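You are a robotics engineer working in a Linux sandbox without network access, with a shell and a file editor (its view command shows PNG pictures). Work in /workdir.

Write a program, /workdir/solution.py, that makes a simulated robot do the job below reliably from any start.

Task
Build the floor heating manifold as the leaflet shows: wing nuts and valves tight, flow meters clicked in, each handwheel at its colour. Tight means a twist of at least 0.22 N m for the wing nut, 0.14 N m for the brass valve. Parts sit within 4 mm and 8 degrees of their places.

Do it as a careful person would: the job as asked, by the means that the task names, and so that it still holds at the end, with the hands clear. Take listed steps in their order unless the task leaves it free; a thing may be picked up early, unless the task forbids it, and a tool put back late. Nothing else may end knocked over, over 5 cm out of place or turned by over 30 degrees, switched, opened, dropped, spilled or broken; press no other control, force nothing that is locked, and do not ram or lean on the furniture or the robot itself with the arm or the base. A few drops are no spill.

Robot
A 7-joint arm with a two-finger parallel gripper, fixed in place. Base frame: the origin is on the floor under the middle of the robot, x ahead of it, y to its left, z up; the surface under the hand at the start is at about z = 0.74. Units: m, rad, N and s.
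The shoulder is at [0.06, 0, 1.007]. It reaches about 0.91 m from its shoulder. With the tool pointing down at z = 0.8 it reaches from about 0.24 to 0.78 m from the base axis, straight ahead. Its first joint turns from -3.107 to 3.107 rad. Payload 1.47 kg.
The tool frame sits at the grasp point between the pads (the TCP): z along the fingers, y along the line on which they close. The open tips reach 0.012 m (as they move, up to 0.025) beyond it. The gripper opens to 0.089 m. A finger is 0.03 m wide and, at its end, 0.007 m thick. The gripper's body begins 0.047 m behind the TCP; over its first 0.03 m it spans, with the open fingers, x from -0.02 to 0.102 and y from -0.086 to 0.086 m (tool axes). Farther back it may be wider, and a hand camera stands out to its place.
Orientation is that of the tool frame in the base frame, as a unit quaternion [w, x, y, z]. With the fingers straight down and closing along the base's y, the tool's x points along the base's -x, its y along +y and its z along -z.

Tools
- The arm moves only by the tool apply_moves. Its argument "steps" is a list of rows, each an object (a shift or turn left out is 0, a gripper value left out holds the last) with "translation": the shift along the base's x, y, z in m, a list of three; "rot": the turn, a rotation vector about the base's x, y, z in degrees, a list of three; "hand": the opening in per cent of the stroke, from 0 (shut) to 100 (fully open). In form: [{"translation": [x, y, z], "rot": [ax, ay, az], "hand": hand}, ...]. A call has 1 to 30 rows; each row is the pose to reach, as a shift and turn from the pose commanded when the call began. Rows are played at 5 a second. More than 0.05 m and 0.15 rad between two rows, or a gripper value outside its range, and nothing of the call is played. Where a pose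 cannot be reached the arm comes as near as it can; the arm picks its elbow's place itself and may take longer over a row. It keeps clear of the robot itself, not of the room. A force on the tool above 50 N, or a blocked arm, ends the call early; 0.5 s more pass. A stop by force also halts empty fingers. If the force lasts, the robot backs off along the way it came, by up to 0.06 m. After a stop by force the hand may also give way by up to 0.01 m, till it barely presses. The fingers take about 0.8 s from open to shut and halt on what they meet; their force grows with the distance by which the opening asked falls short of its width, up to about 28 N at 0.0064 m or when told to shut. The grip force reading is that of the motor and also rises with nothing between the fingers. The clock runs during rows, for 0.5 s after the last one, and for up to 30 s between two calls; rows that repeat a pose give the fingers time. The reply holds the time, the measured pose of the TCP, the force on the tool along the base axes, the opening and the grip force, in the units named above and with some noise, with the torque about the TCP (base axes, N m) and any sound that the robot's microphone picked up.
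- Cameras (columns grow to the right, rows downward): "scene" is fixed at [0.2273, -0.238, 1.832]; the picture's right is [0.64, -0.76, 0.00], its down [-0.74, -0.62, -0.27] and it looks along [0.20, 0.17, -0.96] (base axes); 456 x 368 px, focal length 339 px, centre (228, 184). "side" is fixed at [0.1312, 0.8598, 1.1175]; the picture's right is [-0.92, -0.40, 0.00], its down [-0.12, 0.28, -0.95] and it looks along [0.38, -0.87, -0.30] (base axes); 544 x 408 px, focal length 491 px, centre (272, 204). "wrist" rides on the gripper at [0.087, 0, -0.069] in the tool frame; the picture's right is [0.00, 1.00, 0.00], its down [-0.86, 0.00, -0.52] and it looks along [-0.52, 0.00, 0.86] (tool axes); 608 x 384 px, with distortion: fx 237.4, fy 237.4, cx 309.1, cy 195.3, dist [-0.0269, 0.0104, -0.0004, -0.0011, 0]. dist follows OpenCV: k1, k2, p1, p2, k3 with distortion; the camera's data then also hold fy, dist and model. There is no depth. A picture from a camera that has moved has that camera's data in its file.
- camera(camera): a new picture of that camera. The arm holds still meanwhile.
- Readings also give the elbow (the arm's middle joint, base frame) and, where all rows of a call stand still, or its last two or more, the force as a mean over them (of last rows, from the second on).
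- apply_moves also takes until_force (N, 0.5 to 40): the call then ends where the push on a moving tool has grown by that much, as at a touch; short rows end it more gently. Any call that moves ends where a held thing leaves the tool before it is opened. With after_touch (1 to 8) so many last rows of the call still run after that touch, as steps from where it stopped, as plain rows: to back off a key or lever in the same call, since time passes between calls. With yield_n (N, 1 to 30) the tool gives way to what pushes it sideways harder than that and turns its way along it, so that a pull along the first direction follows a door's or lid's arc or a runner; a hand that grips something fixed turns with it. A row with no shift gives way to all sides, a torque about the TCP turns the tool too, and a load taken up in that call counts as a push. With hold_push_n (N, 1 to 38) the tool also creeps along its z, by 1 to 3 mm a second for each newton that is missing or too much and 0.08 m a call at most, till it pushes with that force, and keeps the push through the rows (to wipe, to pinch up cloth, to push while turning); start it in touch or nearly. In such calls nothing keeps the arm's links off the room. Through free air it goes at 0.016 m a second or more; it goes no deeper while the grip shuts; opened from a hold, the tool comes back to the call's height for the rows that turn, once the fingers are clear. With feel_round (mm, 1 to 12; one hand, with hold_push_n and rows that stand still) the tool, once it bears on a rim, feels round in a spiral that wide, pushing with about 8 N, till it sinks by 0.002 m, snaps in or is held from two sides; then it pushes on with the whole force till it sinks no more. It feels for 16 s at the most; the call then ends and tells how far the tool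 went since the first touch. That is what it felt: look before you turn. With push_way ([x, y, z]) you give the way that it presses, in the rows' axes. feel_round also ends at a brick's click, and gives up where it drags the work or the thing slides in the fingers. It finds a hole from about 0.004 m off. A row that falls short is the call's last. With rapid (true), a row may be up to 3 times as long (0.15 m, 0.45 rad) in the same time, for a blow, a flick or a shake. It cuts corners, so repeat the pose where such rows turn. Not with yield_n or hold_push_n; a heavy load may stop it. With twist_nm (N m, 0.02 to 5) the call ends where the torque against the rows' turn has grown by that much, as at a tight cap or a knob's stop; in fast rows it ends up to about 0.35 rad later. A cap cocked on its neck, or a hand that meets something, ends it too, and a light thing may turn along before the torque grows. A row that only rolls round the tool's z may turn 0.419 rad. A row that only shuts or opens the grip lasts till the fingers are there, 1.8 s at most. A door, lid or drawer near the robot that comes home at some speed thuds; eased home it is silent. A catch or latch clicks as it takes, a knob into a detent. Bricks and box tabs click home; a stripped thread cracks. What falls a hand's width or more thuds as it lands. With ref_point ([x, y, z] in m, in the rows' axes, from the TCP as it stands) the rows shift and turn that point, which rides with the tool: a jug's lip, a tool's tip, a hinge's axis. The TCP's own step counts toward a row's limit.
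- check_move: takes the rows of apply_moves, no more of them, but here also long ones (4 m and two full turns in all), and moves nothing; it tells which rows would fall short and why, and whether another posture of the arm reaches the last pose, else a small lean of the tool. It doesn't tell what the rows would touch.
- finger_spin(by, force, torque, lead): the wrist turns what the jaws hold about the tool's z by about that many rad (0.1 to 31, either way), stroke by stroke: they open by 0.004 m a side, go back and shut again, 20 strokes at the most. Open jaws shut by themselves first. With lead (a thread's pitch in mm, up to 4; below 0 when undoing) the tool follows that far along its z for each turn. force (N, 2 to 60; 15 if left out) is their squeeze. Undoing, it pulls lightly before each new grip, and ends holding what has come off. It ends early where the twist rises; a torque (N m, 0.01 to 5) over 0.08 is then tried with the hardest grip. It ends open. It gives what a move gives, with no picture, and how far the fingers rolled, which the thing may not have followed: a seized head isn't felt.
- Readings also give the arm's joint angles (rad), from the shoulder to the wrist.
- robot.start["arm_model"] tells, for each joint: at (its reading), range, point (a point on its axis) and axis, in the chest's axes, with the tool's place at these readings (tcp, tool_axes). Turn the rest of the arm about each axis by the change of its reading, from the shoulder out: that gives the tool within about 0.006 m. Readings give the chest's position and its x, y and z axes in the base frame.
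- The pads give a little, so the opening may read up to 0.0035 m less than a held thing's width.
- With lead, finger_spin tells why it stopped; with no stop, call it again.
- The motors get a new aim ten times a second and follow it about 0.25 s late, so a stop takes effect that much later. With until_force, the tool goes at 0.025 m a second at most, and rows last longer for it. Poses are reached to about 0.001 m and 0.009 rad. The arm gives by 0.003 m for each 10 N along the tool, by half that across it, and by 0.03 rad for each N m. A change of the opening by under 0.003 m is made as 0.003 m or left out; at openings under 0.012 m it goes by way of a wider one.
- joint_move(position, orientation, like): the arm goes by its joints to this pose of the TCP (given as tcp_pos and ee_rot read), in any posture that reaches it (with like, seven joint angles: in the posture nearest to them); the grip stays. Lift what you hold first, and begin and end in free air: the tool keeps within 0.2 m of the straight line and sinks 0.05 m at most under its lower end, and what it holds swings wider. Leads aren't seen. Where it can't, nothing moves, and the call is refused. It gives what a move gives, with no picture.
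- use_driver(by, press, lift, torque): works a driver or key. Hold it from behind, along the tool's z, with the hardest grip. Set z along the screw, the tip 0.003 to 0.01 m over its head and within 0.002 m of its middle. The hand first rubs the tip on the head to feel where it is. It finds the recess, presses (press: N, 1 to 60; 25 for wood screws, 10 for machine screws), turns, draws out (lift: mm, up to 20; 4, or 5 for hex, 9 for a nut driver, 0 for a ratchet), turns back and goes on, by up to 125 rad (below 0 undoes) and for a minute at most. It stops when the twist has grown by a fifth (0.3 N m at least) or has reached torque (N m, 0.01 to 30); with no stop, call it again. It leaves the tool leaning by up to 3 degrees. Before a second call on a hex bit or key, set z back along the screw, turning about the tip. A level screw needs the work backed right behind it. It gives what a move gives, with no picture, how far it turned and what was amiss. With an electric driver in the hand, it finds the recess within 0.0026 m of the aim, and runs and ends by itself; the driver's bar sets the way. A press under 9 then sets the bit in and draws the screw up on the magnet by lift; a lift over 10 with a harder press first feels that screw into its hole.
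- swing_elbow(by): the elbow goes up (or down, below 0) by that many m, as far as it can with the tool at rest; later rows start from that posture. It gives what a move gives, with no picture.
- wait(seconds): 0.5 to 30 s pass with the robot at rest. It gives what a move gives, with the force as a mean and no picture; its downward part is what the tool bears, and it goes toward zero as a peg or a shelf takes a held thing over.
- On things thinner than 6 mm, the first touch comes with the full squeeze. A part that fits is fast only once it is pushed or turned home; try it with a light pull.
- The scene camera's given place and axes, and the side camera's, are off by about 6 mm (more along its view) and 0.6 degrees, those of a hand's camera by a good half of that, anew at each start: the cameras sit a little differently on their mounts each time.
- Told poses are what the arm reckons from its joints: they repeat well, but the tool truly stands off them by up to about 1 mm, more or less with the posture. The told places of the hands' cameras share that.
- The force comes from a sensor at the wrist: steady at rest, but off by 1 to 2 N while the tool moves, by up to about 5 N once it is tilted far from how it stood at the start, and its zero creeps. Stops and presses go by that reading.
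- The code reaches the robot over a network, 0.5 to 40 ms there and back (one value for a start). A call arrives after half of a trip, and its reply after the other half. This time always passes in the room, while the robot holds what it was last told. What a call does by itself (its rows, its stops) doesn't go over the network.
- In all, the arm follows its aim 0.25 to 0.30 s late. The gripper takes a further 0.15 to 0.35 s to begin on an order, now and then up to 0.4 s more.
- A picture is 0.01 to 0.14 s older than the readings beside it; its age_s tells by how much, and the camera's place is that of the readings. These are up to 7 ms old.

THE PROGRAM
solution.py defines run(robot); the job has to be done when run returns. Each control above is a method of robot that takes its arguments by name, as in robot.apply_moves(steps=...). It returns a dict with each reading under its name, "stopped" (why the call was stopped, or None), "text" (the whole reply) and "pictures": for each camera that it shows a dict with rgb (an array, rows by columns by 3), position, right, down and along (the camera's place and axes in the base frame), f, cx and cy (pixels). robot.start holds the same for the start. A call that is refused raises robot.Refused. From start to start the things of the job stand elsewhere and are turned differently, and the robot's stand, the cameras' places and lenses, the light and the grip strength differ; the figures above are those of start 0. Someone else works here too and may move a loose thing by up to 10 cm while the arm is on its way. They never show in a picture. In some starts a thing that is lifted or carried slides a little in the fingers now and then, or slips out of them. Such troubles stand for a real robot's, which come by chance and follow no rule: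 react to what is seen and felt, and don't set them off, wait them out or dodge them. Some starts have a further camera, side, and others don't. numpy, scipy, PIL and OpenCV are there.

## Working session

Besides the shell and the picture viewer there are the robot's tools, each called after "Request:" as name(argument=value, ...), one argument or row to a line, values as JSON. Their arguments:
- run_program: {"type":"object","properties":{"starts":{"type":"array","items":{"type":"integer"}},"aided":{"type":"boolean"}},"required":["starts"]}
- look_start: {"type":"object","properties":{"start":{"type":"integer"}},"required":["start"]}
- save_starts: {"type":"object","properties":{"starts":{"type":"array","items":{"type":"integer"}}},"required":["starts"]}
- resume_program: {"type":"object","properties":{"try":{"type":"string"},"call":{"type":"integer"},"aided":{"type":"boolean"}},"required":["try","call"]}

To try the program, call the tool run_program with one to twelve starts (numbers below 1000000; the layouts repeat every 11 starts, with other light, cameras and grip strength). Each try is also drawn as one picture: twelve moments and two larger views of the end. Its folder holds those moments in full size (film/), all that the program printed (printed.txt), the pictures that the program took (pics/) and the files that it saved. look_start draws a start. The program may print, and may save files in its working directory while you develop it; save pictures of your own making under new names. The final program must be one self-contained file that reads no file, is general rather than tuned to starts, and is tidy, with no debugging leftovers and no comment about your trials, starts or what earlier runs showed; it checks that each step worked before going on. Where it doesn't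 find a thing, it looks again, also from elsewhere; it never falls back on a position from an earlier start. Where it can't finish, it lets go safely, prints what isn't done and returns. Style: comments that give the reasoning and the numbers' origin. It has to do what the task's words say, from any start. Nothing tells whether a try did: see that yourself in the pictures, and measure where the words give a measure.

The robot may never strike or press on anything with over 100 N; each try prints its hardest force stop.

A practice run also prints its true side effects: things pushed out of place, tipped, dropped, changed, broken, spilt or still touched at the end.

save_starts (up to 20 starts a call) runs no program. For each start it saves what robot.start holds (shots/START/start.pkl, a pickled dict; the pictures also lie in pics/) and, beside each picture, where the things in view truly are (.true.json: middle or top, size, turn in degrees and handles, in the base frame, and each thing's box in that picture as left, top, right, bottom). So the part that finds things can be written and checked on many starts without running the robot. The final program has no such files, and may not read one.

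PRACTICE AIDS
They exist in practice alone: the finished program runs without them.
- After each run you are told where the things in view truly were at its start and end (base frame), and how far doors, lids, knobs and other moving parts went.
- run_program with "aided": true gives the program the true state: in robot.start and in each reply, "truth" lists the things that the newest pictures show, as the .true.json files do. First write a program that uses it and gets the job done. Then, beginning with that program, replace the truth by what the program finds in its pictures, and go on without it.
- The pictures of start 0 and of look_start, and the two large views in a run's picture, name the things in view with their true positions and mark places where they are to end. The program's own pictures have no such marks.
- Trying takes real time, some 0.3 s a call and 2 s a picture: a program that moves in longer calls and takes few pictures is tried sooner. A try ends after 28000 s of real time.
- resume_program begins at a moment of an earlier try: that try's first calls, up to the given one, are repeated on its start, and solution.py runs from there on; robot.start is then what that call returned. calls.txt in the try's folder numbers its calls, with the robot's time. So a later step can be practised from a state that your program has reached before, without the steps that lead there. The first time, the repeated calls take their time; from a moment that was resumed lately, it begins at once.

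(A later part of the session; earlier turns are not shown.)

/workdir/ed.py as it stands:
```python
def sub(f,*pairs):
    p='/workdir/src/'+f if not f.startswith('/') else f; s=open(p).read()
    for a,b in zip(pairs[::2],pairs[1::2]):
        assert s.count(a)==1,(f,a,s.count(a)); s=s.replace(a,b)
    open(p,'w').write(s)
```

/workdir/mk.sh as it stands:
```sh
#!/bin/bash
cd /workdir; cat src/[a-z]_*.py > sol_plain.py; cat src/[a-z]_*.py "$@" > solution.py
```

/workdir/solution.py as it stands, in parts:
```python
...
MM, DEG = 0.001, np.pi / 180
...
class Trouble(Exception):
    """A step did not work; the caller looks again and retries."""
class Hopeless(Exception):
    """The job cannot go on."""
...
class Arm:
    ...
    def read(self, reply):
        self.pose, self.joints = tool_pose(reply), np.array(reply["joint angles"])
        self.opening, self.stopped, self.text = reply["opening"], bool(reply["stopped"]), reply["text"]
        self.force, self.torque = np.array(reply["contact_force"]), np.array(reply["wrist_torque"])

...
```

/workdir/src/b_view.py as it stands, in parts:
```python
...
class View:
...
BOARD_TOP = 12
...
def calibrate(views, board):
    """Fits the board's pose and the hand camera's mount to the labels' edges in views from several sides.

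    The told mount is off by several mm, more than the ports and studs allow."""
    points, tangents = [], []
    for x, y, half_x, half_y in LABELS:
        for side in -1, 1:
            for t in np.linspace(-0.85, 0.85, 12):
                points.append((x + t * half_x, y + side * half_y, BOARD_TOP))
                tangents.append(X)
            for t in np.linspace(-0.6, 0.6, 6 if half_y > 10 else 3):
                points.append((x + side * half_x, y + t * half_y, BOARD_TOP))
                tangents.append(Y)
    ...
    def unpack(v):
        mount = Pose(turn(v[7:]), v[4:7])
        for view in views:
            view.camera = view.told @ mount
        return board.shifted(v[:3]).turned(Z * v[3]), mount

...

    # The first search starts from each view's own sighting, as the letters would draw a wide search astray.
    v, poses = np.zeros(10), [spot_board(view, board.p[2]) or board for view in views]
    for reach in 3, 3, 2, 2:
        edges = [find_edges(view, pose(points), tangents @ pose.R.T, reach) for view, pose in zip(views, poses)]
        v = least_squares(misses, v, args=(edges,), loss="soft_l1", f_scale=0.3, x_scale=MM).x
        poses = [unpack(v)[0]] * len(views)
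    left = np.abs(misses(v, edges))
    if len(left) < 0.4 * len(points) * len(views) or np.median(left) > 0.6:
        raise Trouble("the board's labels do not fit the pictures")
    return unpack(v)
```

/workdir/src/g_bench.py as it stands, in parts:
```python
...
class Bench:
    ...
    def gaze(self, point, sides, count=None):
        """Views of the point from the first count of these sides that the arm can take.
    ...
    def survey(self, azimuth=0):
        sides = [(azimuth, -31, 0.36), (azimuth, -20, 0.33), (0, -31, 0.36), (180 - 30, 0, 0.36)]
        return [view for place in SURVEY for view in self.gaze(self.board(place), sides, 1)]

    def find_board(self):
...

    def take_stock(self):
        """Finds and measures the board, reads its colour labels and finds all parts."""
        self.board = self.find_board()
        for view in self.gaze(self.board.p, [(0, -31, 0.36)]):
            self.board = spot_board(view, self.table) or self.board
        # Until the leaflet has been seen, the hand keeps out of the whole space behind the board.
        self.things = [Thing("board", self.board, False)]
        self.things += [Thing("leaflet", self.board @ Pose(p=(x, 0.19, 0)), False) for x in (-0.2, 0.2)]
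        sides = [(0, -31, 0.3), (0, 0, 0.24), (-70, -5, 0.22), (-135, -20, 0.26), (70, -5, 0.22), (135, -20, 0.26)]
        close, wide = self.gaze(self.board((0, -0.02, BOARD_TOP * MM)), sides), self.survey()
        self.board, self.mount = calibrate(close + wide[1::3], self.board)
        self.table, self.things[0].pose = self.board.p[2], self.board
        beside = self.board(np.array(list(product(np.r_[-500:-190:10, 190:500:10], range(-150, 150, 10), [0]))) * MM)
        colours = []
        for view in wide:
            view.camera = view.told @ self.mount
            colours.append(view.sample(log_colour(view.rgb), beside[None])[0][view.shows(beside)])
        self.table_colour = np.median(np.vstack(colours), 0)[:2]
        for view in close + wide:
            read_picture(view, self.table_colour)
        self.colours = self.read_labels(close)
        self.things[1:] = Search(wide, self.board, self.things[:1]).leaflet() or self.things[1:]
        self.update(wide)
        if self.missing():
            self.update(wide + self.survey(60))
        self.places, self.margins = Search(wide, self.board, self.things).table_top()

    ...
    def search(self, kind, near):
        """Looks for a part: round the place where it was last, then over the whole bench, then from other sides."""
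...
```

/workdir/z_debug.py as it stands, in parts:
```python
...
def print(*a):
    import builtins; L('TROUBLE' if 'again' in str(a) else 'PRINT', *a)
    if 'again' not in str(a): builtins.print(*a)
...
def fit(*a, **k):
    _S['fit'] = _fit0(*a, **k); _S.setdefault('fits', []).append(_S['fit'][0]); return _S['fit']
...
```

```bash
cd /workdir && cat > /tmp/e1.py <<'EOF'
from ed import sub
sub('b_view.py',
'''    The told mount is off by several mm, more than the ports and studs allow."""
''','''    The told mount is off by several mm, more than the ports and studs allow. Returns None if the labels do not fit."""
''',
'''    if len(left) < 0.4 * len(points) * len(views) or np.median(left) > 0.6:
        raise Trouble("the board's labels do not fit the pictures")
    return unpack(v)
''','''    return unpack(v) if len(left) > 0.4 * len(points) * len(views) and np.median(left) < 0.6 else None
''')
sub('g_bench.py',
'''    def take_stock(self):
        """Finds and measures the board, reads its colour labels and finds all parts."""
        self.board = self.find_board()
''','''    def measure_board(self):
        """Measures the board and the camera's mount. Returns the close views of the board and those of the bench."""
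        sides = [(0, -31, 0.3), (0, 0, 0.24), (-70, -5, 0.22), (-135, -20, 0.26), (70, -5, 0.22), (135, -20, 0.26)]
        for aside in 0, 25, -25:
            close = self.gaze(self.board((0, -0.02, BOARD_TOP * MM)), np.add(sides, (aside, 0, 0)))
            wide = self.survey(aside)
            fitted = min(len(close), len(wide)) > 2 and calibrate(close + wide[1::3], self.board)
            if fitted:
                self.board, self.mount = fitted
                return close, wide
        raise Hopeless("the board cannot be measured")

    def take_stock(self):
        """Finds and measures the board, reads its colour labels and finds all parts."""
        self.board = self.find_board()
''',
'''        sides = [(0, -31, 0.3), (0, 0, 0.24), (-70, -5, 0.22), (-135, -20, 0.26), (70, -5, 0.22), (135, -20, 0.26)]
        close, wide = self.gaze(self.board((0, -0.02, BOARD_TOP * MM)), sides), self.survey()
        self.board, self.mount = calibrate(close + wide[1::3], self.board)
''','''        close, wide = self.measure_board()
''')
EOF
PYTHONPATH=. python3 /tmp/e1.py && ./mk.sh z_debug.py && python3 -c "import ast;ast.parse(open('solution.py').read())"; cat t12.py | head -60; cat x12.py
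```

```text
from plan import *
import time,sys
from dbg import stack
class FakeArm: pass
def bench_for(s):
    st=pickle.load(open(f'shots/{s}/start.pkl','rb')); a=FakeArm(); a.kinematics=Kinematics(st); b=Bench(a)
    R,p,(b.places,b.margins),T=pickle.load(open(f'v/stock{s}.pkl','rb')); b.board=Pose(R,p); b.table=p[2]; b.things=[Thing(k,Pose(R,p),l) for k,R,p,l in T]; return b
def seats(board):
    P=lambda *p: board@Pose(p=np.array(p)*MM)
    return [('red bar',P(0,52,51)),('blue bar',P(0,-52,51))]+[('strap',P(x,0,68)) for x in STUDS]+[('nut',P(x,0,74)) for x in STUDS]+[('meter',P(x,52,70.5)) for x in STATIONS]+[('valve',P(x,-52,70)) for x in STATIONS]+[(c+' wheel',P(x,-52,96)) for c,x in zip(WHEEL_COLOURS,STATIONS)]
def simulate(b,verbose=True):
    pl=Planner(b); out=[]; t0=time.time(); fails=0
    for kind,seat in seats(b.board):
        o=kind[:5]+':'
        for k in range(5):
            ts=[t for t in b.things if t.kind==kind and t.loose]; p=pl.best(ts,seat)
            if not p:
                sh=pl.shove(ts)
                if not sh: o+=' FAIL'; fails+=1; break
                o+=' shove(%d,h%.0f)'%(heading(b.board.R.T@sh[2])/DEG,1000*(sh[1](hand(0).corners)[:,2].min()-b.table)); sh[0].pose=sh[0].pose.shifted(sh[2]*0.9); continue
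            pl.obstacles=b.obstacles(p.thing); b.held,b.grasp=p.thing,p.grasp; goal=pl.seat_for(p.thing,p.grasp,seat) if p.purpose=='build' else pl.resting_place(['lay'] if p.purpose=='lay' else ['stand','lay']); b.held=None
            p.thing.pose=goal; o+=' %.1f'%p.cost+('@%d,%d'%tuple(b.board.inv()(goal.p)[:2]*100) if p.purpose=='stand' else '')
            if p.purpose=='build': p.thing.loose=False; break
            if p.thing.upright: p.thing.pose=Pose(turn(Z*heading(goal.R[:,0])),np.r_[goal.p[:2],b.table+(0 if family(kind) not in('bar','strap') else goal.p[2]-b.table)])
        out.append(o)
    return '%.0fs '%(time.time()-t0)+'; '.join(out)
def one(s): print(s,simulate(bench_for(s)),flush=True)
if __name__=='__main__':
    from multiprocessing import Pool
    with Pool(2) as p: p.map(one,[int(a) for a in sys.argv[1:]] or range(11),1)
from rs import *
from multiprocessing import Pool
def one(s):
    b,close,wide=stock(f'019_start{s}'); S=Search(wide,b.board,b.things); P=S.grid(0,4*MM)
    tot=sum(v.sample(v.rgb,P)*v.shows(P.reshape(-1,3)).reshape(P.shape[:2])[...,None] for v in wide); n=sum(v.shows(P.reshape(-1,3)).reshape(P.shape[:2]) for v in wide)
    im=np.ascontiguousarray((tot/np.maximum(n,1)[...,None])[...,::-1].astype('u1'))
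    for p in b.board.inv()(b.places): cv2.circle(im,tuple(((p[:2]-S.low)/4/MM).astype(int)),1,(0,255,0),-1)
    pickle.dump((b.board.R,b.board.p,(b.places,b.margins),[(t.kind,t.pose.R,t.pose.p,t.loose) for t in b.things]),open(f'/workdir/v/stock{s%11}.pkl','wb'))
    return im[::-1]
with Pool(2) as p: ims=p.map(one,range(100,111))
stack([ims[i:i+4] for i in (0,4,8)])
```

Request:
run_program(
  starts=[113,119,120,122,123,124,125,126,127,128,129,130],
  aided=true,
)

```text
start 113: the program ran to its end; ended at 1809 s after 1068 calls; force stops 0; side effects: none; picture: runs/022_start113/film.png
truly, at the start (base frame, m): blue return bar middle [0.176, 0.527, 0.762], turned 35.0 degrees; red supply bar middle [0.157, 0.682, 0.762], turned 42.0 degrees; clamp strap middle [0.191, 0.331, 0.747], turned 58.0 degrees; clamp strap middle [0.308, 0.187, 0.747], turned 75.0 degrees; yellow handwheel middle [0.618, 0.046, 0.751], turned -69.0 degrees; green handwheel middle [0.48, 0.132, 0.751], turned -33.0 degrees; orange handwheel middle [0.715, -0.011, 0.751], turned 133.0 degrees; purple handwheel middle [0.529, 0.054, 0.751], turned 16.0 degrees; wing nut middle [0.422, 0.086, 0.748], turned 147.0 degrees; wing nut middle [0.484, -0.003, 0.748], turned -179.0 degrees; brass valve middle [0.545, 0.171, 0.751], turned -142.0 degrees; flow meter middle [0.583, 0.283, 0.752], turned 162.0 degrees; brass valve middle [0.603, 0.175, 0.768], turned -45.0 degrees; flow meter middle [0.742, 0.275, 0.752], turned 150.0 degrees; brass valve middle [0.641, 0.136, 0.768], turned -45.0 degrees; flow meter middle [0.684, 0.179, 0.777], turned -45.0 degrees
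truly, at the end (base frame, m): blue return bar middle [0.333, 0.329, 0.794], turned -45.0 degrees; red supply bar middle [0.405, 0.404, 0.794], turned -45.0 degrees; clamp strap middle [0.468, 0.276, 0.807], turned -45.0 degrees; clamp strap middle [0.29, 0.452, 0.807], turned 135.0 degrees; yellow handwheel middle [0.289, 0.38, 0.847], turned -6.0 degrees; green handwheel middle [0.325, 0.345, 0.847], turned 8.0 degrees; orange handwheel middle [0.361, 0.31, 0.847], turned -171.0 degrees; purple handwheel middle [0.396, 0.274, 0.847], turned 47.0 degrees; wing nut middle [0.29, 0.453, 0.825], turned 175.0 degrees; wing nut middle [0.467, 0.276, 0.825], turned -77.0 degrees; brass valve middle [0.396, 0.274, 0.829], turned -137.0 degrees; flow meter middle [0.468, 0.349, 0.839], turned -28.0 degrees; brass valve middle [0.325, 0.345, 0.829], turned 115.0 degrees; flow meter middle [0.397, 0.42, 0.839], turned -43.0 degrees; brass valve middle [0.29, 0.38, 0.829], turned 15.0 degrees; flow meter middle [0.361, 0.455, 0.839], turned 3.0 degrees
solution.py:1655: RuntimeWarning: invalid value encountered in arccos
  if norm(np.array(t['centre']) - m) < 0.02: L('     truth in tool', _f(j.arm.pose.R.T @ (np.array(t['centre']) - m)), 'tilt', t['tilt'], 'believed %.0f' % (np.arccos((j.arm.pose @ j.bench.grasp.tool.inv()).R[2, 2]) / DEG))
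The manifold is complete.
end t=1809 calls 1068 cpu 113

start 119: the program ran to its end; ended at 1505 s after 938 calls; force stops 1, the hardest at 50 N; side effects: none; picture: runs/022_start119/film.png
truly, at the start (base frame, m): blue return bar middle [0.097, 0.666, 0.762], turned 41.0 degrees; red supply bar middle [0.058, 0.809, 0.762], turned -119.0 degrees; clamp strap middle [0.124, 0.441, 0.747], turned 52.0 degrees; clamp strap middle [0.268, 0.3, 0.747], turned 37.0 degrees; yellow handwheel middle [0.48, 0.179, 0.751], turned -67.0 degrees; green handwheel middle [0.403, 0.322, 0.751], turned -157.0 degrees; orange handwheel middle [0.575, 0.162, 0.751], turned 102.0 degrees; purple handwheel middle [0.385, 0.258, 0.751], turned -54.0 degrees; wing nut middle [0.348, 0.204, 0.748], turned -11.0 degrees; wing nut middle [0.403, 0.175, 0.748], turned -151.0 degrees; brass valve middle [0.467, 0.31, 0.751], turned -31.0 degrees; flow meter middle [0.496, 0.551, 0.752], turned 175.0 degrees; brass valve middle [0.532, 0.316, 0.768], turned -45.0 degrees; flow meter middle [0.632, 0.421, 0.752], turned -150.0 degrees; brass valve middle [0.513, 0.264, 0.751], turned 45.0 degrees; flow meter middle [0.613, 0.32, 0.777], turned -45.0 degrees
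truly, at the end (base frame, m): blue return bar middle [0.26, 0.473, 0.794], turned -45.0 degrees; red supply bar middle [0.336, 0.544, 0.794], turned -45.0 degrees; clamp strap middle [0.218, 0.594, 0.807], turned -45.0 degrees; clamp strap middle [0.396, 0.418, 0.807], turned -45.0 degrees; yellow handwheel middle [0.216, 0.523, 0.847], turned -28.0 degrees; green handwheel middle [0.252, 0.489, 0.847], turned -41.0 degrees; orange handwheel middle [0.288, 0.453, 0.847], turned 143.0 degrees; purple handwheel middle [0.323, 0.418, 0.847], turned -45.0 degrees; wing nut middle [0.219, 0.594, 0.825], turned -131.0 degrees; wing nut middle [0.396, 0.417, 0.825], turned -39.0 degrees; brass valve middle [0.287, 0.453, 0.829], turned -5.0 degrees; flow meter middle [0.398, 0.489, 0.839], turned -44.0 degrees; brass valve middle [0.216, 0.523, 0.829], turned 15.0 degrees; flow meter middle [0.363, 0.525, 0.839], turned -35.0 degrees; brass valve middle [0.323, 0.418, 0.829], turned -19.0 degrees; flow meter middle [0.292, 0.595, 0.839], turned -14.0 degrees
The manifold is complete.
end t=1505 calls 936 cpu 64

start 120: the program ran to its end; ended at 1583 s after 1016 calls; force stops 0; side effects: none; picture: runs/022_start120/film.png
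truly, at the start (base frame, m): blue return bar middle [0.17, 0.548, 0.762], turned -143.0 degrees; red supply bar middle [0.061, 0.702, 0.762], turned 22.0 degrees; clamp strap middle [0.169, 0.343, 0.747], turned -153.0 degrees; clamp strap middle [0.303, 0.174, 0.747], turned 15.0 degrees; yellow handwheel middle [0.498, 0.046, 0.751], turned -119.0 degrees; green handwheel middle [0.434, 0.221, 0.751], turned -141.0 degrees; orange handwheel middle [0.591, -0.045, 0.751], turned -119.0 degrees; purple handwheel middle [0.516, 0.158, 0.751], turned -35.0 degrees; wing nut middle [0.474, 0.109, 0.748], turned -38.0 degrees; wing nut middle [0.406, 0.081, 0.748], turned -27.0 degrees; brass valve middle [0.525, 0.245, 0.768], turned -43.0 degrees; flow meter middle [0.561, 0.403, 0.752], turned -88.0 degrees; brass valve middle [0.564, 0.208, 0.768], turned -43.0 degrees; flow meter middle [0.655, 0.265, 0.752], turned 7.0 degrees; brass valve middle [0.603, 0.171, 0.768], turned -43.0 degrees; flow meter middle [0.762, 0.253, 0.752], turned 109.0 degrees
truly, at the end (base frame, m): blue return bar middle [0.297, 0.366, 0.794], turned -45.0 degrees; red supply bar middle [0.37, 0.44, 0.794], turned -45.0 degrees; clamp strap middle [0.254, 0.488, 0.807], turned 135.0 degrees; clamp strap middle [0.431, 0.312, 0.807], turned -45.0 degrees; yellow handwheel middle [0.253, 0.417, 0.847], turned -43.0 degrees; green handwheel middle [0.289, 0.382, 0.847], turned -42.0 degrees; orange handwheel middle [0.324, 0.346, 0.847], turned -73.0 degrees; purple handwheel middle [0.359, 0.311, 0.847], turned 10.0 degrees; wing nut middle [0.431, 0.311, 0.825], turned 53.0 degrees; wing nut middle [0.255, 0.488, 0.825], turned -65.0 degrees; brass valve middle [0.253, 0.416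, 0.829], turned 110.0 degrees; flow meter middle [0.326, 0.491, 0.839], turned -25.0 degrees; brass valve middle [0.324, 0.346, 0.829], turned 122.0 degrees; flow meter middle [0.361, 0.455, 0.839], turned -77.0 degrees; brass valve middle [0.289, 0.381, 0.829], turned 115.0 degrees; flow meter middle [0.432, 0.385, 0.839], turned -44.0 degrees
The manifold is complete.
end t=1583 calls 1010 cpu 69

start 122: the program ran to its end; ended at 1561 s after 975 calls; force stops 0; side effects: none; picture: runs/022_start122/film.png
truly, at the start (base frame, m): blue return bar middle [0.17, 0.593, 0.762], turned 51.0 degrees; red supply bar middle [0.031, 0.766, 0.762], turned -143.0 degrees; clamp strap middle [0.125, 0.365, 0.747], turned 82.0 degrees; clamp strap middle [0.287, 0.224, 0.747], turned 27.0 degrees; yellow handwheel middle [0.447, 0.09, 0.751], turned 125.0 degrees; green handwheel middle [0.374, 0.234, 0.751], turned -154.0 degrees; orange handwheel middle [0.556, 0.116, 0.751], turned 76.0 degrees; purple handwheel middle [0.409, 0.147, 0.751], turned -20.0 degrees; wing nut middle [0.357, 0.098, 0.748], turned -109.0 degrees; wing nut middle [0.398, 0.056, 0.748], turned 141.0 degrees; brass valve middle [0.42, 0.275, 0.751], turned 103.0 degrees; flow meter middle [0.499, 0.472, 0.752], turned 4.0 degrees; brass valve middle [0.532, 0.245, 0.768], turned -45.0 degrees; flow meter middle [0.663, 0.317, 0.752], turned -12.0 degrees; brass valve middle [0.571, 0.207, 0.768], turned -45.0 degrees; flow meter middle [0.613, 0.25, 0.777], turned -45.0 degrees
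truly, at the end (base frame, m): blue return bar middle [0.262, 0.4, 0.794], turned -45.0 degrees; red supply bar middle [0.335, 0.474, 0.794], turned -45.0 degrees; clamp strap middle [0.396, 0.346, 0.807], turned -45.0 degrees; clamp strap middle [0.219, 0.524, 0.807], turned -45.0 degrees; yellow handwheel middle [0.218, 0.451, 0.847], turned -175.0 degrees; green handwheel middle [0.253, 0.416, 0.847], turned 57.0 degrees; orange handwheel middle [0.289, 0.38, 0.847], turned 114.0 degrees; purple handwheel middle [0.324, 0.345, 0.847], turned 16.0 degrees; wing nut middle [0.396, 0.346, 0.825], turned -53.0 degrees; wing nut middle [0.219, 0.523, 0.825], turned -45.0 degrees; brass valve middle [0.324, 0.345, 0.829], turned -125.0 degrees; flow meter middle [0.327, 0.489, 0.839], turned -44.0 degrees; brass valve middle [0.254, 0.415, 0.829], turned 134.0 degrees; flow meter middle [0.362, 0.454, 0.839], turned -27.0 degrees; brass valve middle [0.218, 0.451, 0.829], turned 118.0 degrees; flow meter middle [0.292, 0.525, 0.839], turned 2.0 degrees
The manifold is complete.
end t=1561 calls 971 cpu 103

start 123: the program ran to its end; ended at 1586 s after 1013 calls; force stops 0; side effects: none; picture: runs/022_start123/film.png
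truly, at the start (base frame, m): blue return bar middle [0.212, 0.673, 0.762], turned 45.0 degrees; red supply bar middle [0.044, 0.735, 0.762], turned 36.0 degrees; clamp strap middle [0.173, 0.357, 0.747], turned 48.0 degrees; clamp strap middle [0.331, 0.252, 0.747], turned -154.0 degrees; yellow handwheel middle [0.573, 0.092, 0.751], turned -65.0 degrees; green handwheel middle [0.474, 0.232, 0.751], turned -43.0 degrees; orange handwheel middle [0.665, 0.063, 0.751], turned 60.0 degrees; purple handwheel middle [0.46, 0.112, 0.751], turned 22.0 degrees; wing nut middle [0.437, 0.177, 0.748], turned -156.0 degrees; wing nut middle [0.518, 0.057, 0.748], turned 55.0 degrees; brass valve middle [0.471, 0.266, 0.754], turned 93.0 degrees; flow meter middle [0.544, 0.491, 0.752], turned 106.0 degrees; brass valve middle [0.603, 0.245, 0.768], turned -45.0 degrees; flow meter middle [0.658, 0.343, 0.752], turned -46.0 degrees; brass valve middle [0.602, 0.173, 0.751], turned 28.0 degrees; flow meter middle [0.711, 0.272, 0.759], turned 44.0 degrees
truly, at the end (base frame, m): blue return bar middle [0.332, 0.401, 0.794], turned -45.0 degrees; red supply bar middle [0.406, 0.474, 0.794], turned -45.0 degrees; clamp strap middle [0.289, 0.523, 0.807], turned -45.0 degrees; clamp strap middle [0.467, 0.348, 0.807], turned 135.0 degrees; yellow handwheel middle [0.288, 0.452, 0.847], turned -21.0 degrees; green handwheel middle [0.323, 0.417, 0.847], turned 15.0 degrees; orange handwheel middle [0.358, 0.382, 0.847], turned 100.0 degrees; purple handwheel middle [0.394, 0.346, 0.847], turned 64.0 degrees; wing nut middle [0.467, 0.346, 0.825], turned -98.0 degrees; wing nut middle [0.29, 0.523, 0.825], turned -70.0 degrees; brass valve middle [0.394, 0.346, 0.829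], turned -125.0 degrees; flow meter middle [0.397, 0.49, 0.839], turned -26.0 degrees; brass valve middle [0.288, 0.452, 0.829], turned 100.0 degrees; flow meter middle [0.433, 0.454, 0.839], turned -43.0 degrees; brass valve middle [0.323, 0.417, 0.829], turned -6.0 degrees; flow meter middle [0.362, 0.525, 0.839], turned -37.0 degrees
solution.py:1655: RuntimeWarning: invalid value encountered in arccos
  if norm(np.array(t['centre']) - m) < 0.02: L('     truth in tool', _f(j.arm.pose.R.T @ (np.array(t['centre']) - m)), 'tilt', t['tilt'], 'believed %.0f' % (np.arccos((j.arm.pose @ j.bench.grasp.tool.inv()).R[2, 2]) / DEG))
The manifold is complete.
end t=1586 calls 1010 cpu 84

start 124: the program ran to its end; ended at 1563 s after 965 calls; force stops 3, the hardest at 62 N; side effects: none; picture: runs/022_start124/film.png
truly, at the start (base frame, m): blue return bar middle [0.176, 0.527, 0.762], turned 35.0 degrees; red supply bar middle [0.157, 0.682, 0.762], turned 42.0 degrees; clamp strap middle [0.191, 0.331, 0.747], turned 58.0 degrees; clamp strap middle [0.308, 0.187, 0.747], turned 75.0 degrees; yellow handwheel middle [0.618, 0.046, 0.751], turned -69.0 degrees; green handwheel middle [0.48, 0.132, 0.751], turned -33.0 degrees; orange handwheel middle [0.715, -0.011, 0.751], turned 133.0 degrees; purple handwheel middle [0.529, 0.054, 0.751], turned 16.0 degrees; wing nut middle [0.422, 0.086, 0.748], turned 147.0 degrees; wing nut middle [0.484, -0.003, 0.748], turned -179.0 degrees; brass valve middle [0.545, 0.171, 0.751], turned -142.0 degrees; flow meter middle [0.583, 0.283, 0.752], turned 162.0 degrees; brass valve middle [0.603, 0.175, 0.768], turned -45.0 degrees; flow meter middle [0.742, 0.275, 0.752], turned 150.0 degrees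; brass valve middle [0.641, 0.136, 0.768], turned -45.0 degrees; flow meter middle [0.684, 0.179, 0.777], turned -45.0 degrees
truly, at the end (base frame, m): blue return bar middle [0.332, 0.331, 0.794], turned -45.0 degrees; red supply bar middle [0.406, 0.403, 0.794], turned -45.0 degrees; clamp strap middle [0.467, 0.277, 0.807], turned -45.0 degrees; clamp strap middle [0.291, 0.453, 0.807], turned 135.0 degrees; yellow handwheel middle [0.288, 0.381, 0.847], turned -8.0 degrees; green handwheel middle [0.323, 0.346, 0.847], turned 4.0 degrees; orange handwheel middle [0.359, 0.311, 0.847], turned 178.0 degrees; purple handwheel middle [0.394, 0.275, 0.847], turned 60.0 degrees; wing nut middle [0.29, 0.453, 0.825], turned -26.0 degrees; wing nut middle [0.467, 0.276, 0.825], turned -67.0 degrees; brass valve middle [0.394, 0.275, 0.829], turned -62.0 degrees; flow meter middle [0.469, 0.348, 0.839], turned -28.0 degrees; brass valve middle [0.359, 0.311, 0.829], turned 18.0 degrees; flow meter middle [0.398, 0.419, 0.839], turned -44.0 degrees; brass valve middle [0.323, 0.346, 0.829], turned 26.0 degrees; flow meter middle [0.363, 0.454, 0.839], turned 3.0 degrees
The manifold is complete.
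end t=1563 calls 965 cpu 103

start 125: the program ran to its end; ended at 1010 s after 619 calls; force stops 0; side effects: none; picture: runs/022_start125/film.png
truly, at the start (base frame, m): blue return bar middle [0.261, 0.505, 0.762], turned 38.0 degrees; red supply bar middle [0.185, 0.618, 0.762], turned -125.0 degrees; clamp strap middle [0.186, 0.295, 0.747], turned 53.0 degrees; clamp strap middle [0.321, 0.159, 0.747], turned -118.0 degrees; yellow handwheel middle [0.55, 0.024, 0.751], turned -50.0 degrees; green handwheel middle [0.493, 0.14, 0.751], turned 89.0 degrees; orange handwheel middle [0.58, -0.072, 0.751], turned 15.0 degrees; purple handwheel middle [0.532, 0.078, 0.751], turned -47.0 degrees; wing nut middle [0.485, 0.036, 0.748], turned 59.0 degrees; wing nut middle [0.529, -0.035, 0.748], turned 76.0 degrees; brass valve middle [0.573, 0.154, 0.751], turned 47.0 degrees; flow meter middle [0.619, 0.361, 0.752], turned 153.0 degrees; brass valve middle [0.636, 0.09, 0.751], turned -154.0 degrees; flow meter middle [0.681, 0.182, 0.777], turned -45.0 degrees; brass valve middle [0.664, 0.048, 0.751], turned 2.0 degrees; flow meter middle [0.719, 0.144, 0.777], turned -45.0 degrees
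truly, at the end (base frame, m): blue return bar middle [0.367, 0.295, 0.794], turned -45.0 degrees; red supply bar middle [0.441, 0.369, 0.794], turned -45.0 degrees; clamp strap middle [0.502, 0.241, 0.807], turned -45.0 degrees; clamp strap middle [0.325, 0.417, 0.807], turned -45.0 degrees; yellow handwheel middle [0.55, 0.024, 0.751], turned -50.0 degrees; green handwheel middle [0.493, 0.14, 0.751], turned 89.0 degrees; orange handwheel middle [0.58, -0.072, 0.751], turned 15.0 degrees; purple handwheel middle [0.532, 0.078, 0.751], turned -47.0 degrees; wing nut middle [0.502, 0.24, 0.825], turned -57.0 degrees; wing nut middle [0.325, 0.417, 0.825], turned 68.0 degrees; brass valve middle [0.265, 0.534, 0.759], turned 69.0 degrees; flow meter middle [0.468, 0.349, 0.839], turned -26.0 degrees; brass valve middle [0.636, 0.09, 0.751], turned -154.0 degrees; flow meter middle [0.432, 0.384, 0.839], turned -12.0 degrees; brass valve middle [0.664, 0.048, 0.751], turned 2.0 degrees; flow meter middle [0.397, 0.42, 0.839], turned -16.0 degrees
Giving up: a valve could not be built in.
Not built in: 1 x yellow wheel, 1 x green wheel, 1 x orange wheel, 1 x purple wheel, 4 x valve.
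end t=1010 calls 616 cpu 106

start 126: the program ran to its end; ended at 1053 s after 609 calls; force stops 0; side effects: none; picture: runs/022_start126/film.png
truly, at the start (base frame, m): blue return bar middle [0.285, 0.652, 0.762], turned 44.0 degrees; red supply bar middle [0.275, 0.801, 0.762], turned -126.0 degrees; clamp strap middle [0.221, 0.485, 0.747], turned -42.0 degrees; clamp strap middle [0.436, 0.224, 0.747], turned 39.0 degrees; yellow handwheel middle [0.586, 0.118, 0.751], turned -39.0 degrees; green handwheel middle [0.572, 0.191, 0.751], turned 149.0 degrees; orange handwheel middle [0.66, -0.01, 0.751], turned 15.0 degrees; purple handwheel middle [0.627, 0.16, 0.751], turned -150.0 degrees; wing nut middle [0.538, 0.138, 0.748], turned 34.0 degrees; wing nut middle [0.536, 0.049, 0.748], turned 88.0 degrees; brass valve middle [0.606, 0.237, 0.751], turned 44.0 degrees; flow meter middle [0.667, 0.364, 0.752], turned -175.0 degrees; brass valve middle [0.674, 0.245, 0.768], turned -45.0 degrees; flow meter middle [0.716, 0.288, 0.777], turned -45.0 degrees; brass valve middle [0.698, 0.137, 0.751], turned 51.0 degrees; flow meter middle [0.754, 0.25, 0.777], turned -45.0 degrees
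truly, at the end (base frame, m): blue return bar middle [0.403, 0.4, 0.794], turned -45.0 degrees; red supply bar middle [0.477, 0.475, 0.794], turned -45.0 degrees; clamp strap middle [0.538, 0.347, 0.807], turned -45.0 degrees; clamp strap middle [0.361, 0.524, 0.807], turned 134.0 degrees; yellow handwheel middle [0.586, 0.118, 0.751], turned -39.0 degrees; green handwheel middle [0.572, 0.191, 0.751], turned 149.0 degrees; orange handwheel middle [0.66, -0.01, 0.751], turned 15.0 degrees; purple handwheel middle [0.627, 0.16, 0.751], turned -150.0 degrees; wing nut middle [0.537, 0.346, 0.825], turned 75.0 degrees; wing nut middle [0.361, 0.523, 0.825], turned -94.0 degrees; brass valve middle [0.606, 0.237, 0.751], turned 44.0 degrees; flow meter middle [0.667, 0.364, 0.752], turned -175.0 degrees; brass valve middle [0.674, 0.245, 0.768], turned -45.0 degrees; flow meter middle [0.433, 0.525, 0.839], turned -13.0 degrees; brass valve middle [0.698, 0.137, 0.751], turned 51.0 degrees; flow meter middle [0.468, 0.49, 0.839], turned 86.0 degrees
Giving up: a meter could not be built in.
Not built in: 1 x yellow wheel, 1 x green wheel, 1 x orange wheel, 1 x purple wheel, 1 x meter, 4 x valve.
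end t=1053 calls 607 cpu 136

start 127: the program ran to its end; ended at 1590 s after 958 calls; force stops 2, the hardest at 50 N; side effects: none; picture: runs/022_start127/film.png
truly, at the start (base frame, m): blue return bar middle [0.229, 0.619, 0.762], turned 44.0 degrees; red supply bar middle [0.083, 0.652, 0.762], turned 44.0 degrees; clamp strap middle [0.163, 0.371, 0.747], turned -157.0 degrees; clamp strap middle [0.338, 0.21, 0.747], turned -143.0 degrees; yellow handwheel middle [0.516, -0.012, 0.751], turned 92.0 degrees; green handwheel middle [0.438, 0.141, 0.751], turned -75.0 degrees; orange handwheel middle [0.558, 0.068, 0.751], turned -142.0 degrees; purple handwheel middle [0.532, 0.156, 0.751], turned -59.0 degrees; wing nut middle [0.333, 0.108, 0.748], turned -170.0 degrees; wing nut middle [0.464, 0.065, 0.748], turned 91.0 degrees; brass valve middle [0.497, 0.194, 0.751], turned 135.0 degrees; flow meter middle [0.555, 0.417, 0.752], turned -113.0 degrees; brass valve middle [0.603, 0.175, 0.768], turned -45.0 degrees; flow meter middle [0.646, 0.217, 0.777], turned -45.0 degrees; brass valve middle [0.602, 0.106, 0.751], turned 171.0 degrees; flow meter middle [0.646, 0.301, 0.752], turned -124.0 degrees
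truly, at the end (base frame, m): blue return bar middle [0.331, 0.331, 0.794], turned -45.0 degrees; red supply bar middle [0.405, 0.404, 0.794], turned -45.0 degrees; clamp strap middle [0.29, 0.452, 0.807], turned 135.0 degrees; clamp strap middle [0.467, 0.276, 0.807], turned -45.0 degrees; yellow handwheel middle [0.288, 0.383, 0.847], turned 152.0 degrees; green handwheel middle [0.323, 0.347, 0.847], turned 5.0 degrees; orange handwheel middle [0.358, 0.312, 0.847], turned -109.0 degrees; purple handwheel middle [0.394, 0.276, 0.847], turned -43.0 degrees; wing nut middle [0.467, 0.276, 0.825], turned 126.0 degrees; wing nut middle [0.29, 0.453, 0.825], turned -55.0 degrees; brass valve middle [0.323, 0.347, 0.829], turned -105.0 degrees; flow meter middle [0.397, 0.42, 0.839], turned -26.0 degrees; brass valve middle [0.288, 0.382, 0.829], turned 114.0 degrees; flow meter middle [0.361, 0.455, 0.839], turned 5.0 degrees; brass valve middle [0.394, 0.276, 0.829], turned -25.0 degrees; flow meter middle [0.432, 0.385, 0.839], turned -17.0 degrees
The manifold is complete.
end t=1590 calls 956 cpu 88

start 128: the program ran to its end; ended at 1488 s after 943 calls; force stops 0; side effects: none; picture: runs/022_start128/film.png
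truly, at the start (base frame, m): blue return bar middle [0.135, 0.572, 0.762], turned 45.0 degrees; red supply bar middle [0.056, 0.636, 0.762], turned -133.0 degrees; clamp strap middle [0.114, 0.342, 0.747], turned -144.0 degrees; clamp strap middle [0.328, 0.218, 0.747], turned -129.0 degrees; yellow handwheel middle [0.511, 0.065, 0.751], turned -164.0 degrees; green handwheel middle [0.441, 0.219, 0.751], turned -6.0 degrees; orange handwheel middle [0.564, -0.038, 0.751], turned -5.0 degrees; purple handwheel middle [0.425, 0.145, 0.751], turned 88.0 degrees; wing nut middle [0.413, 0.061, 0.748], turned -145.0 degrees; wing nut middle [0.517, 0.001, 0.748], turned -130.0 degrees; brass valve middle [0.474, 0.265, 0.752], turned -45.0 degrees; flow meter middle [0.614, 0.36, 0.752], turned -122.0 degrees; brass valve middle [0.568, 0.21, 0.768], turned -45.0 degrees; flow meter middle [0.7, 0.356, 0.752], turned -127.0 degrees; brass valve middle [0.606, 0.172, 0.768], turned -45.0 degrees; flow meter middle [0.693, 0.272, 0.752], turned -63.0 degrees
truly, at the end (base frame, m): blue return bar middle [0.298, 0.365, 0.794], turned -45.0 degrees; red supply bar middle [0.371, 0.438, 0.794], turned -45.0 degrees; clamp strap middle [0.255, 0.488, 0.807], turned 135.0 degrees; clamp strap middle [0.432, 0.311, 0.807], turned -45.0 degrees; yellow handwheel middle [0.254, 0.416, 0.847], turned -104.0 degrees; green handwheel middle [0.289, 0.381, 0.847], turned 101.0 degrees; orange handwheel middle [0.325, 0.345, 0.847], turned 56.0 degrees; purple handwheel middle [0.36, 0.309, 0.847], turned 111.0 degrees; wing nut middle [0.255, 0.488, 0.825], turned -15.0 degrees; wing nut middle [0.431, 0.311, 0.825], turned -61.0 degrees; brass valve middle [0.36, 0.309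, 0.829], turned -62.0 degrees; flow meter middle [0.398, 0.418, 0.839], turned -35.0 degrees; brass valve middle [0.289, 0.38, 0.829], turned 101.0 degrees; flow meter middle [0.363, 0.454, 0.839], turned -40.0 degrees; brass valve middle [0.254, 0.415, 0.829], turned 115.0 degrees; flow meter middle [0.434, 0.383, 0.839], turned -27.0 degrees
The manifold is complete.
end t=1488 calls 939 cpu 74

start 129: the program ran to its end; ended at 1652 s after 1053 calls; force stops 2, the hardest at 50 N; side effects: none; picture: runs/022_start129/film.png
truly, at the start (base frame, m): blue return bar middle [0.167, 0.536, 0.762], turned 56.0 degrees; red supply bar middle [0.125, 0.723, 0.762], turned 54.0 degrees; clamp strap middle [0.182, 0.328, 0.747], turned -110.0 degrees; clamp strap middle [0.302, 0.2, 0.747], turned -121.0 degrees; yellow handwheel middle [0.607, 0.09, 0.751], turned 66.0 degrees; green handwheel middle [0.445, 0.169, 0.751], turned -51.0 degrees; orange handwheel middle [0.611, -0.011, 0.751], turned -11.0 degrees; purple handwheel middle [0.51, 0.083, 0.751], turned 18.0 degrees; wing nut middle [0.402, 0.134, 0.748], turned 109.0 degrees; wing nut middle [0.44, 0.041, 0.748], turned -90.0 degrees; brass valve middle [0.492, 0.223, 0.751], turned 144.0 degrees; flow meter middle [0.61, 0.312, 0.758], turned 35.0 degrees; brass valve middle [0.543, 0.165, 0.751], turned 23.0 degrees; flow meter middle [0.61, 0.252, 0.777], turned -45.0 degrees; brass valve middle [0.606, 0.172, 0.768], turned -45.0 degrees; flow meter middle [0.693, 0.286, 0.752], turned -96.0 degrees
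truly, at the end (base frame, m): blue return bar middle [0.297, 0.366, 0.794], turned -45.0 degrees; red supply bar middle [0.371, 0.439, 0.794], turned -45.0 degrees; clamp strap middle [0.431, 0.312, 0.807], turned -44.0 degrees; clamp strap middle [0.255, 0.489, 0.807], turned -44.0 degrees; yellow handwheel middle [0.253, 0.417, 0.847], turned 123.0 degrees; green handwheel middle [0.288, 0.381, 0.847], turned -22.0 degrees; orange handwheel middle [0.324, 0.346, 0.847], turned 51.0 degrees; purple handwheel middle [0.359, 0.311, 0.847], turned 53.0 degrees; wing nut middle [0.255, 0.488, 0.825], turned -21.0 degrees; wing nut middle [0.431, 0.311, 0.825], turned -88.0 degrees; brass valve middle [0.288, 0.381, 0.829], turned -5.0 degrees; flow meter middle [0.433, 0.384, 0.839], turned -86.0 degrees; brass valve middle [0.359, 0.311, 0.829], turned -11.0 degrees; flow meter middle [0.327, 0.49, 0.839], turned -11.0 degrees; brass valve middle [0.253, 0.417, 0.829], turned 136.0 degrees; flow meter middle [0.397, 0.419, 0.839], turned -35.0 degrees
solution.py:1655: RuntimeWarning: invalid value encountered in arccos
  if norm(np.array(t['centre']) - m) < 0.02: L('     truth in tool', _f(j.arm.pose.R.T @ (np.array(t['centre']) - m)), 'tilt', t['tilt'], 'believed %.0f' % (np.arccos((j.arm.pose @ j.bench.grasp.tool.inv()).R[2, 2]) / DEG))
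The manifold is complete.
end t=1652 calls 1050 cpu 79

start 130: the program ran to its end; ended at 1513 s after 959 calls; force stops 1, the hardest at 50 N; side effects: none; picture: runs/022_start130/film.png
truly, at the start (base frame, m): blue return bar middle [0.097, 0.666, 0.762], turned 41.0 degrees; red supply bar middle [0.058, 0.809, 0.762], turned -119.0 degrees; clamp strap middle [0.124, 0.441, 0.747], turned 52.0 degrees; clamp strap middle [0.268, 0.3, 0.747], turned 37.0 degrees; yellow handwheel middle [0.48, 0.179, 0.751], turned -67.0 degrees; green handwheel middle [0.403, 0.322, 0.751], turned -157.0 degrees; orange handwheel middle [0.575, 0.162, 0.751], turned 102.0 degrees; purple handwheel middle [0.385, 0.258, 0.751], turned -54.0 degrees; wing nut middle [0.348, 0.204, 0.748], turned -11.0 degrees; wing nut middle [0.403, 0.175, 0.748], turned -151.0 degrees; brass valve middle [0.467, 0.31, 0.751], turned -31.0 degrees; flow meter middle [0.496, 0.551, 0.752], turned 175.0 degrees; brass valve middle [0.532, 0.316, 0.768], turned -45.0 degrees; flow meter middle [0.632, 0.421, 0.752], turned -150.0 degrees; brass valve middle [0.513, 0.264, 0.751], turned 45.0 degrees; flow meter middle [0.613, 0.32, 0.777], turned -45.0 degrees
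truly, at the end (base frame, m): blue return bar middle [0.261, 0.472, 0.794], turned -45.0 degrees; red supply bar middle [0.335, 0.545, 0.794], turned -45.0 degrees; clamp strap middle [0.218, 0.594, 0.807], turned -45.0 degrees; clamp strap middle [0.396, 0.418, 0.807], turned -45.0 degrees; yellow handwheel middle [0.216, 0.523, 0.847], turned -18.0 degrees; green handwheel middle [0.252, 0.488, 0.847], turned -47.0 degrees; orange handwheel middle [0.287, 0.453, 0.847], turned 159.0 degrees; purple handwheel middle [0.323, 0.418, 0.847], turned -31.0 degrees; wing nut middle [0.219, 0.594, 0.825], turned 172.0 degrees; wing nut middle [0.396, 0.417, 0.825], turned 96.0 degrees; brass valve middle [0.288, 0.453, 0.829], turned -86.0 degrees; flow meter middle [0.398, 0.49, 0.839], turned -43.0 degrees; brass valve middle [0.217, 0.523, 0.829], turned 104.0 degrees; flow meter middle [0.362, 0.525, 0.839], turned -39.0 degrees; brass valve middle [0.323, 0.417, 0.829], turned -5.0 degrees; flow meter middle [0.291, 0.596, 0.839], turned -16.0 degrees
The manifold is complete.
end t=1513 calls 956 cpu 72
```

```bash
cd /workdir && python3 ls.py 022 | cut -c1-330; for f in runs/022_*; do python3 - "$f" <<'EOF'
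import sys,re
L=open(sys.argv[1]+'/log.txt').read().split('\n'); last=0
for i,l in enumerate(L):
    m=re.search(r'stops so far: (\d+), the hardest at (\d+)',l)
    if m and int(m.group(1))>last:
        last=int(m.group(1)); print(sys.argv[1][-3:],re.sub(r'stops so far.*|<fasten<advance','',l)[:150],m.group(2),re.findall(r'in row \d+',l))
EOF
done
```

```text
022_start113 b2/1 <#56 blue bar: it is not in the fingers as it should be> <73> <88> b5/1 s2/1 s2/5 n2/2 n2/1 m1/1 m3/1 m3/1 m3/1 v1/1 v1/1 v1/1 v3/1 w1/3 w1/4 w1/3 w1/3
022_start119 b2/1 b2/1 s2/1 s2/1 n2/1 n2/2 m1/1 m2/1 m2/1 m3/1 v1/1 v2/1 v2/1 v3/1 w1/1 w1/2 w1/1 w1/1
022_start120 b2/1 b2/1 s2/1 s2/1 n2/1 n2/1 m2/1 m2/1 m3/3 m3/1 v1/1 v1/1 v1/1 <#800 valve: it is not in the fingers as it should be> v3/1 w1/1 w1/1 w1/2 w1/1
022_start122 b2/1 b2/1 s2/5 <#106 strap: it is not in the fingers as it should be> s3/1 n2/1 n2/1 m1/1 m2/1 m3/1 <#506 meter: the hand was stopped on its way> m4/1 v1/1 v1/1 v2/1 v2/1 w1/1 w2/1 w1/1 w1/1
022_start123 b2/1 b2/1 s2/1 s2/1 n2/1 n2/1 m2/1 m2/1 m3/2 m3/1 v1/1 v2/1 v3/1 v2/1 w1/1 w1/1 w1/1 w1/1
022_start124 b2/1 b2/1 s2/1 s2/5 n2/1 n2/1 m1/1 m3/1 m3/1 m3/1 v1/5 v1/1 v1/1 v3/1 w1/1 w1/1 w1/1 w1/1
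022_start125 b4/2 b2/1 s2/1 s2/5 n2/1 n2/1 m1/1 m1/1 m2/1 m2/1 <#565 valve: there is no clear way> <568> <571> <574> <577> <580> <583> <586> <589> <592> <595> <598> <601> <604> <607> <610> <613> <616> <#616 install a valve could not be built in>
022_start126 b2/1 b2/1 s2/1 s2/1 n2/1 n2/1 m1/1 m2/1 m3/1 <#478 meter: none is in reach> <490> <502> <514> <522> <530> <538> <546> <554> <562> <570> <578> <590> <598> <606> <#606 install a meter could not be built in>
022_start127 b2/1 b2/1 s2/1 s3/6 <#165 nut: it is not where it was> n3/1 n2/1 m1/1 m2/1 m2/1 m3/1 v1/1 v3/2 v3/1 v2/1 w1/1 w1/1 w1/1 w1/1
022_start128 b2/1 b2/1 s2/1 s2/1 n2/1 n2/1 m2/1 m2/1 m2/1 m3/1 v1/1 v1/1 v3/1 v3/2 w1/1 w1/1 w1/1 w1/1
022_start129 b2/1 b2/1 s2/5 s2/5 n2/1 n3/1 m1/1 <#436 meter: the hand was stopped on its way> m4/1 m2/1 m3/1 v1/1 v2/1 <#782 valve: it is not in the fingers as it should be> v4/1 v3/1 w1/1 w1/1 w1/1 w1/1
022_start130 b2/1 b2/1 s2/1 s2/2 n2/1 <#240 nut: it is not in the fingers as it should be> n3/2 m1/1 m2/1 m2/1 m3/1 v1/1 v2/1 <#688 valve: the hand was stopped on its way> v3/1 v2/1 w1/1 w1/1 w1/1 w1/1
119   #299 t483 start_thread {'until_force': 2} [124.4 -1.5 108.1] q7 -2.10 F [-0.1 2.8 -2.8] Tz -0.03 o 15.5 STOP  50 ['in row 10']
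124   #582 t964 press<click<fasten {'until_force': 36} [75.9 53.8 120.7] q7 0.10 F [-3.1 -1.2 1.8] Tz -0.02 o 15.2 STOP heard: snap /  62 ['in row 18']
124   #622 t1019 start_thread {'hold_push_n': 4} [-76.6 -51.9 112.0] [0.8 0.1 0.3 2.3 -0.0 0.8 -1.4] F [0.1 1.2 1.8] Tz -0.02 o 23.2 STOP  62 ['in row 3']
124   #631 t1032 start_thread {'hold_push_n': 4} [-76.2 -51.8 114.5] [0.9 0.1 0.2 2.3 -0.0 0.8 1.5] F [-0.2 -2.9 3.3] Tz -0.03 o 22.8 STOP  62 ['in row 11']
127   #552 t917 start_thread {'until_force': 2} [-76.9 -53.2 112.4] q7 -2.01 F [-0.7 2.6 -1.1] Tz -0.02 o 22.7 STOP  50 ['in row 12']
127   #638 t1064 start_thread {'hold_push_n': 4} [-24.3 -53.7 108.7] [0.9 0.1 0.0 2.3 -0.0 0.8 2.5] F [2.0 -1.9 -2.0] Tz 0.01 o 22.7 STOP  50 ['in row 13']
129   #655 t1016 start_thread {'until_force': 2} [-77.0 -54.3 111.4] q7 -2.26 F [-2.3 1.2 -0.7] Tz 0.01 o 22.8 STOP  50 ['in row 11']
129   #912 t1437 start_thread {'until_force': 2} [73.8 -53.2 109.1] q7 -2.26 F [-1.4 2.7 -0.2] Tz 0.01 o 23.3 STOP  50 ['in row 12']
130   #295 t482 start_thread {'hold_push_n': 4} [125.7 -0.9 106.8] [1.2 0.4 -0.4 1.9 0.2 0.9 1.2] F [2.0 1.6 -2.5] Tz 0.00 o 14.8 STOP  50 ['in row 11']
```

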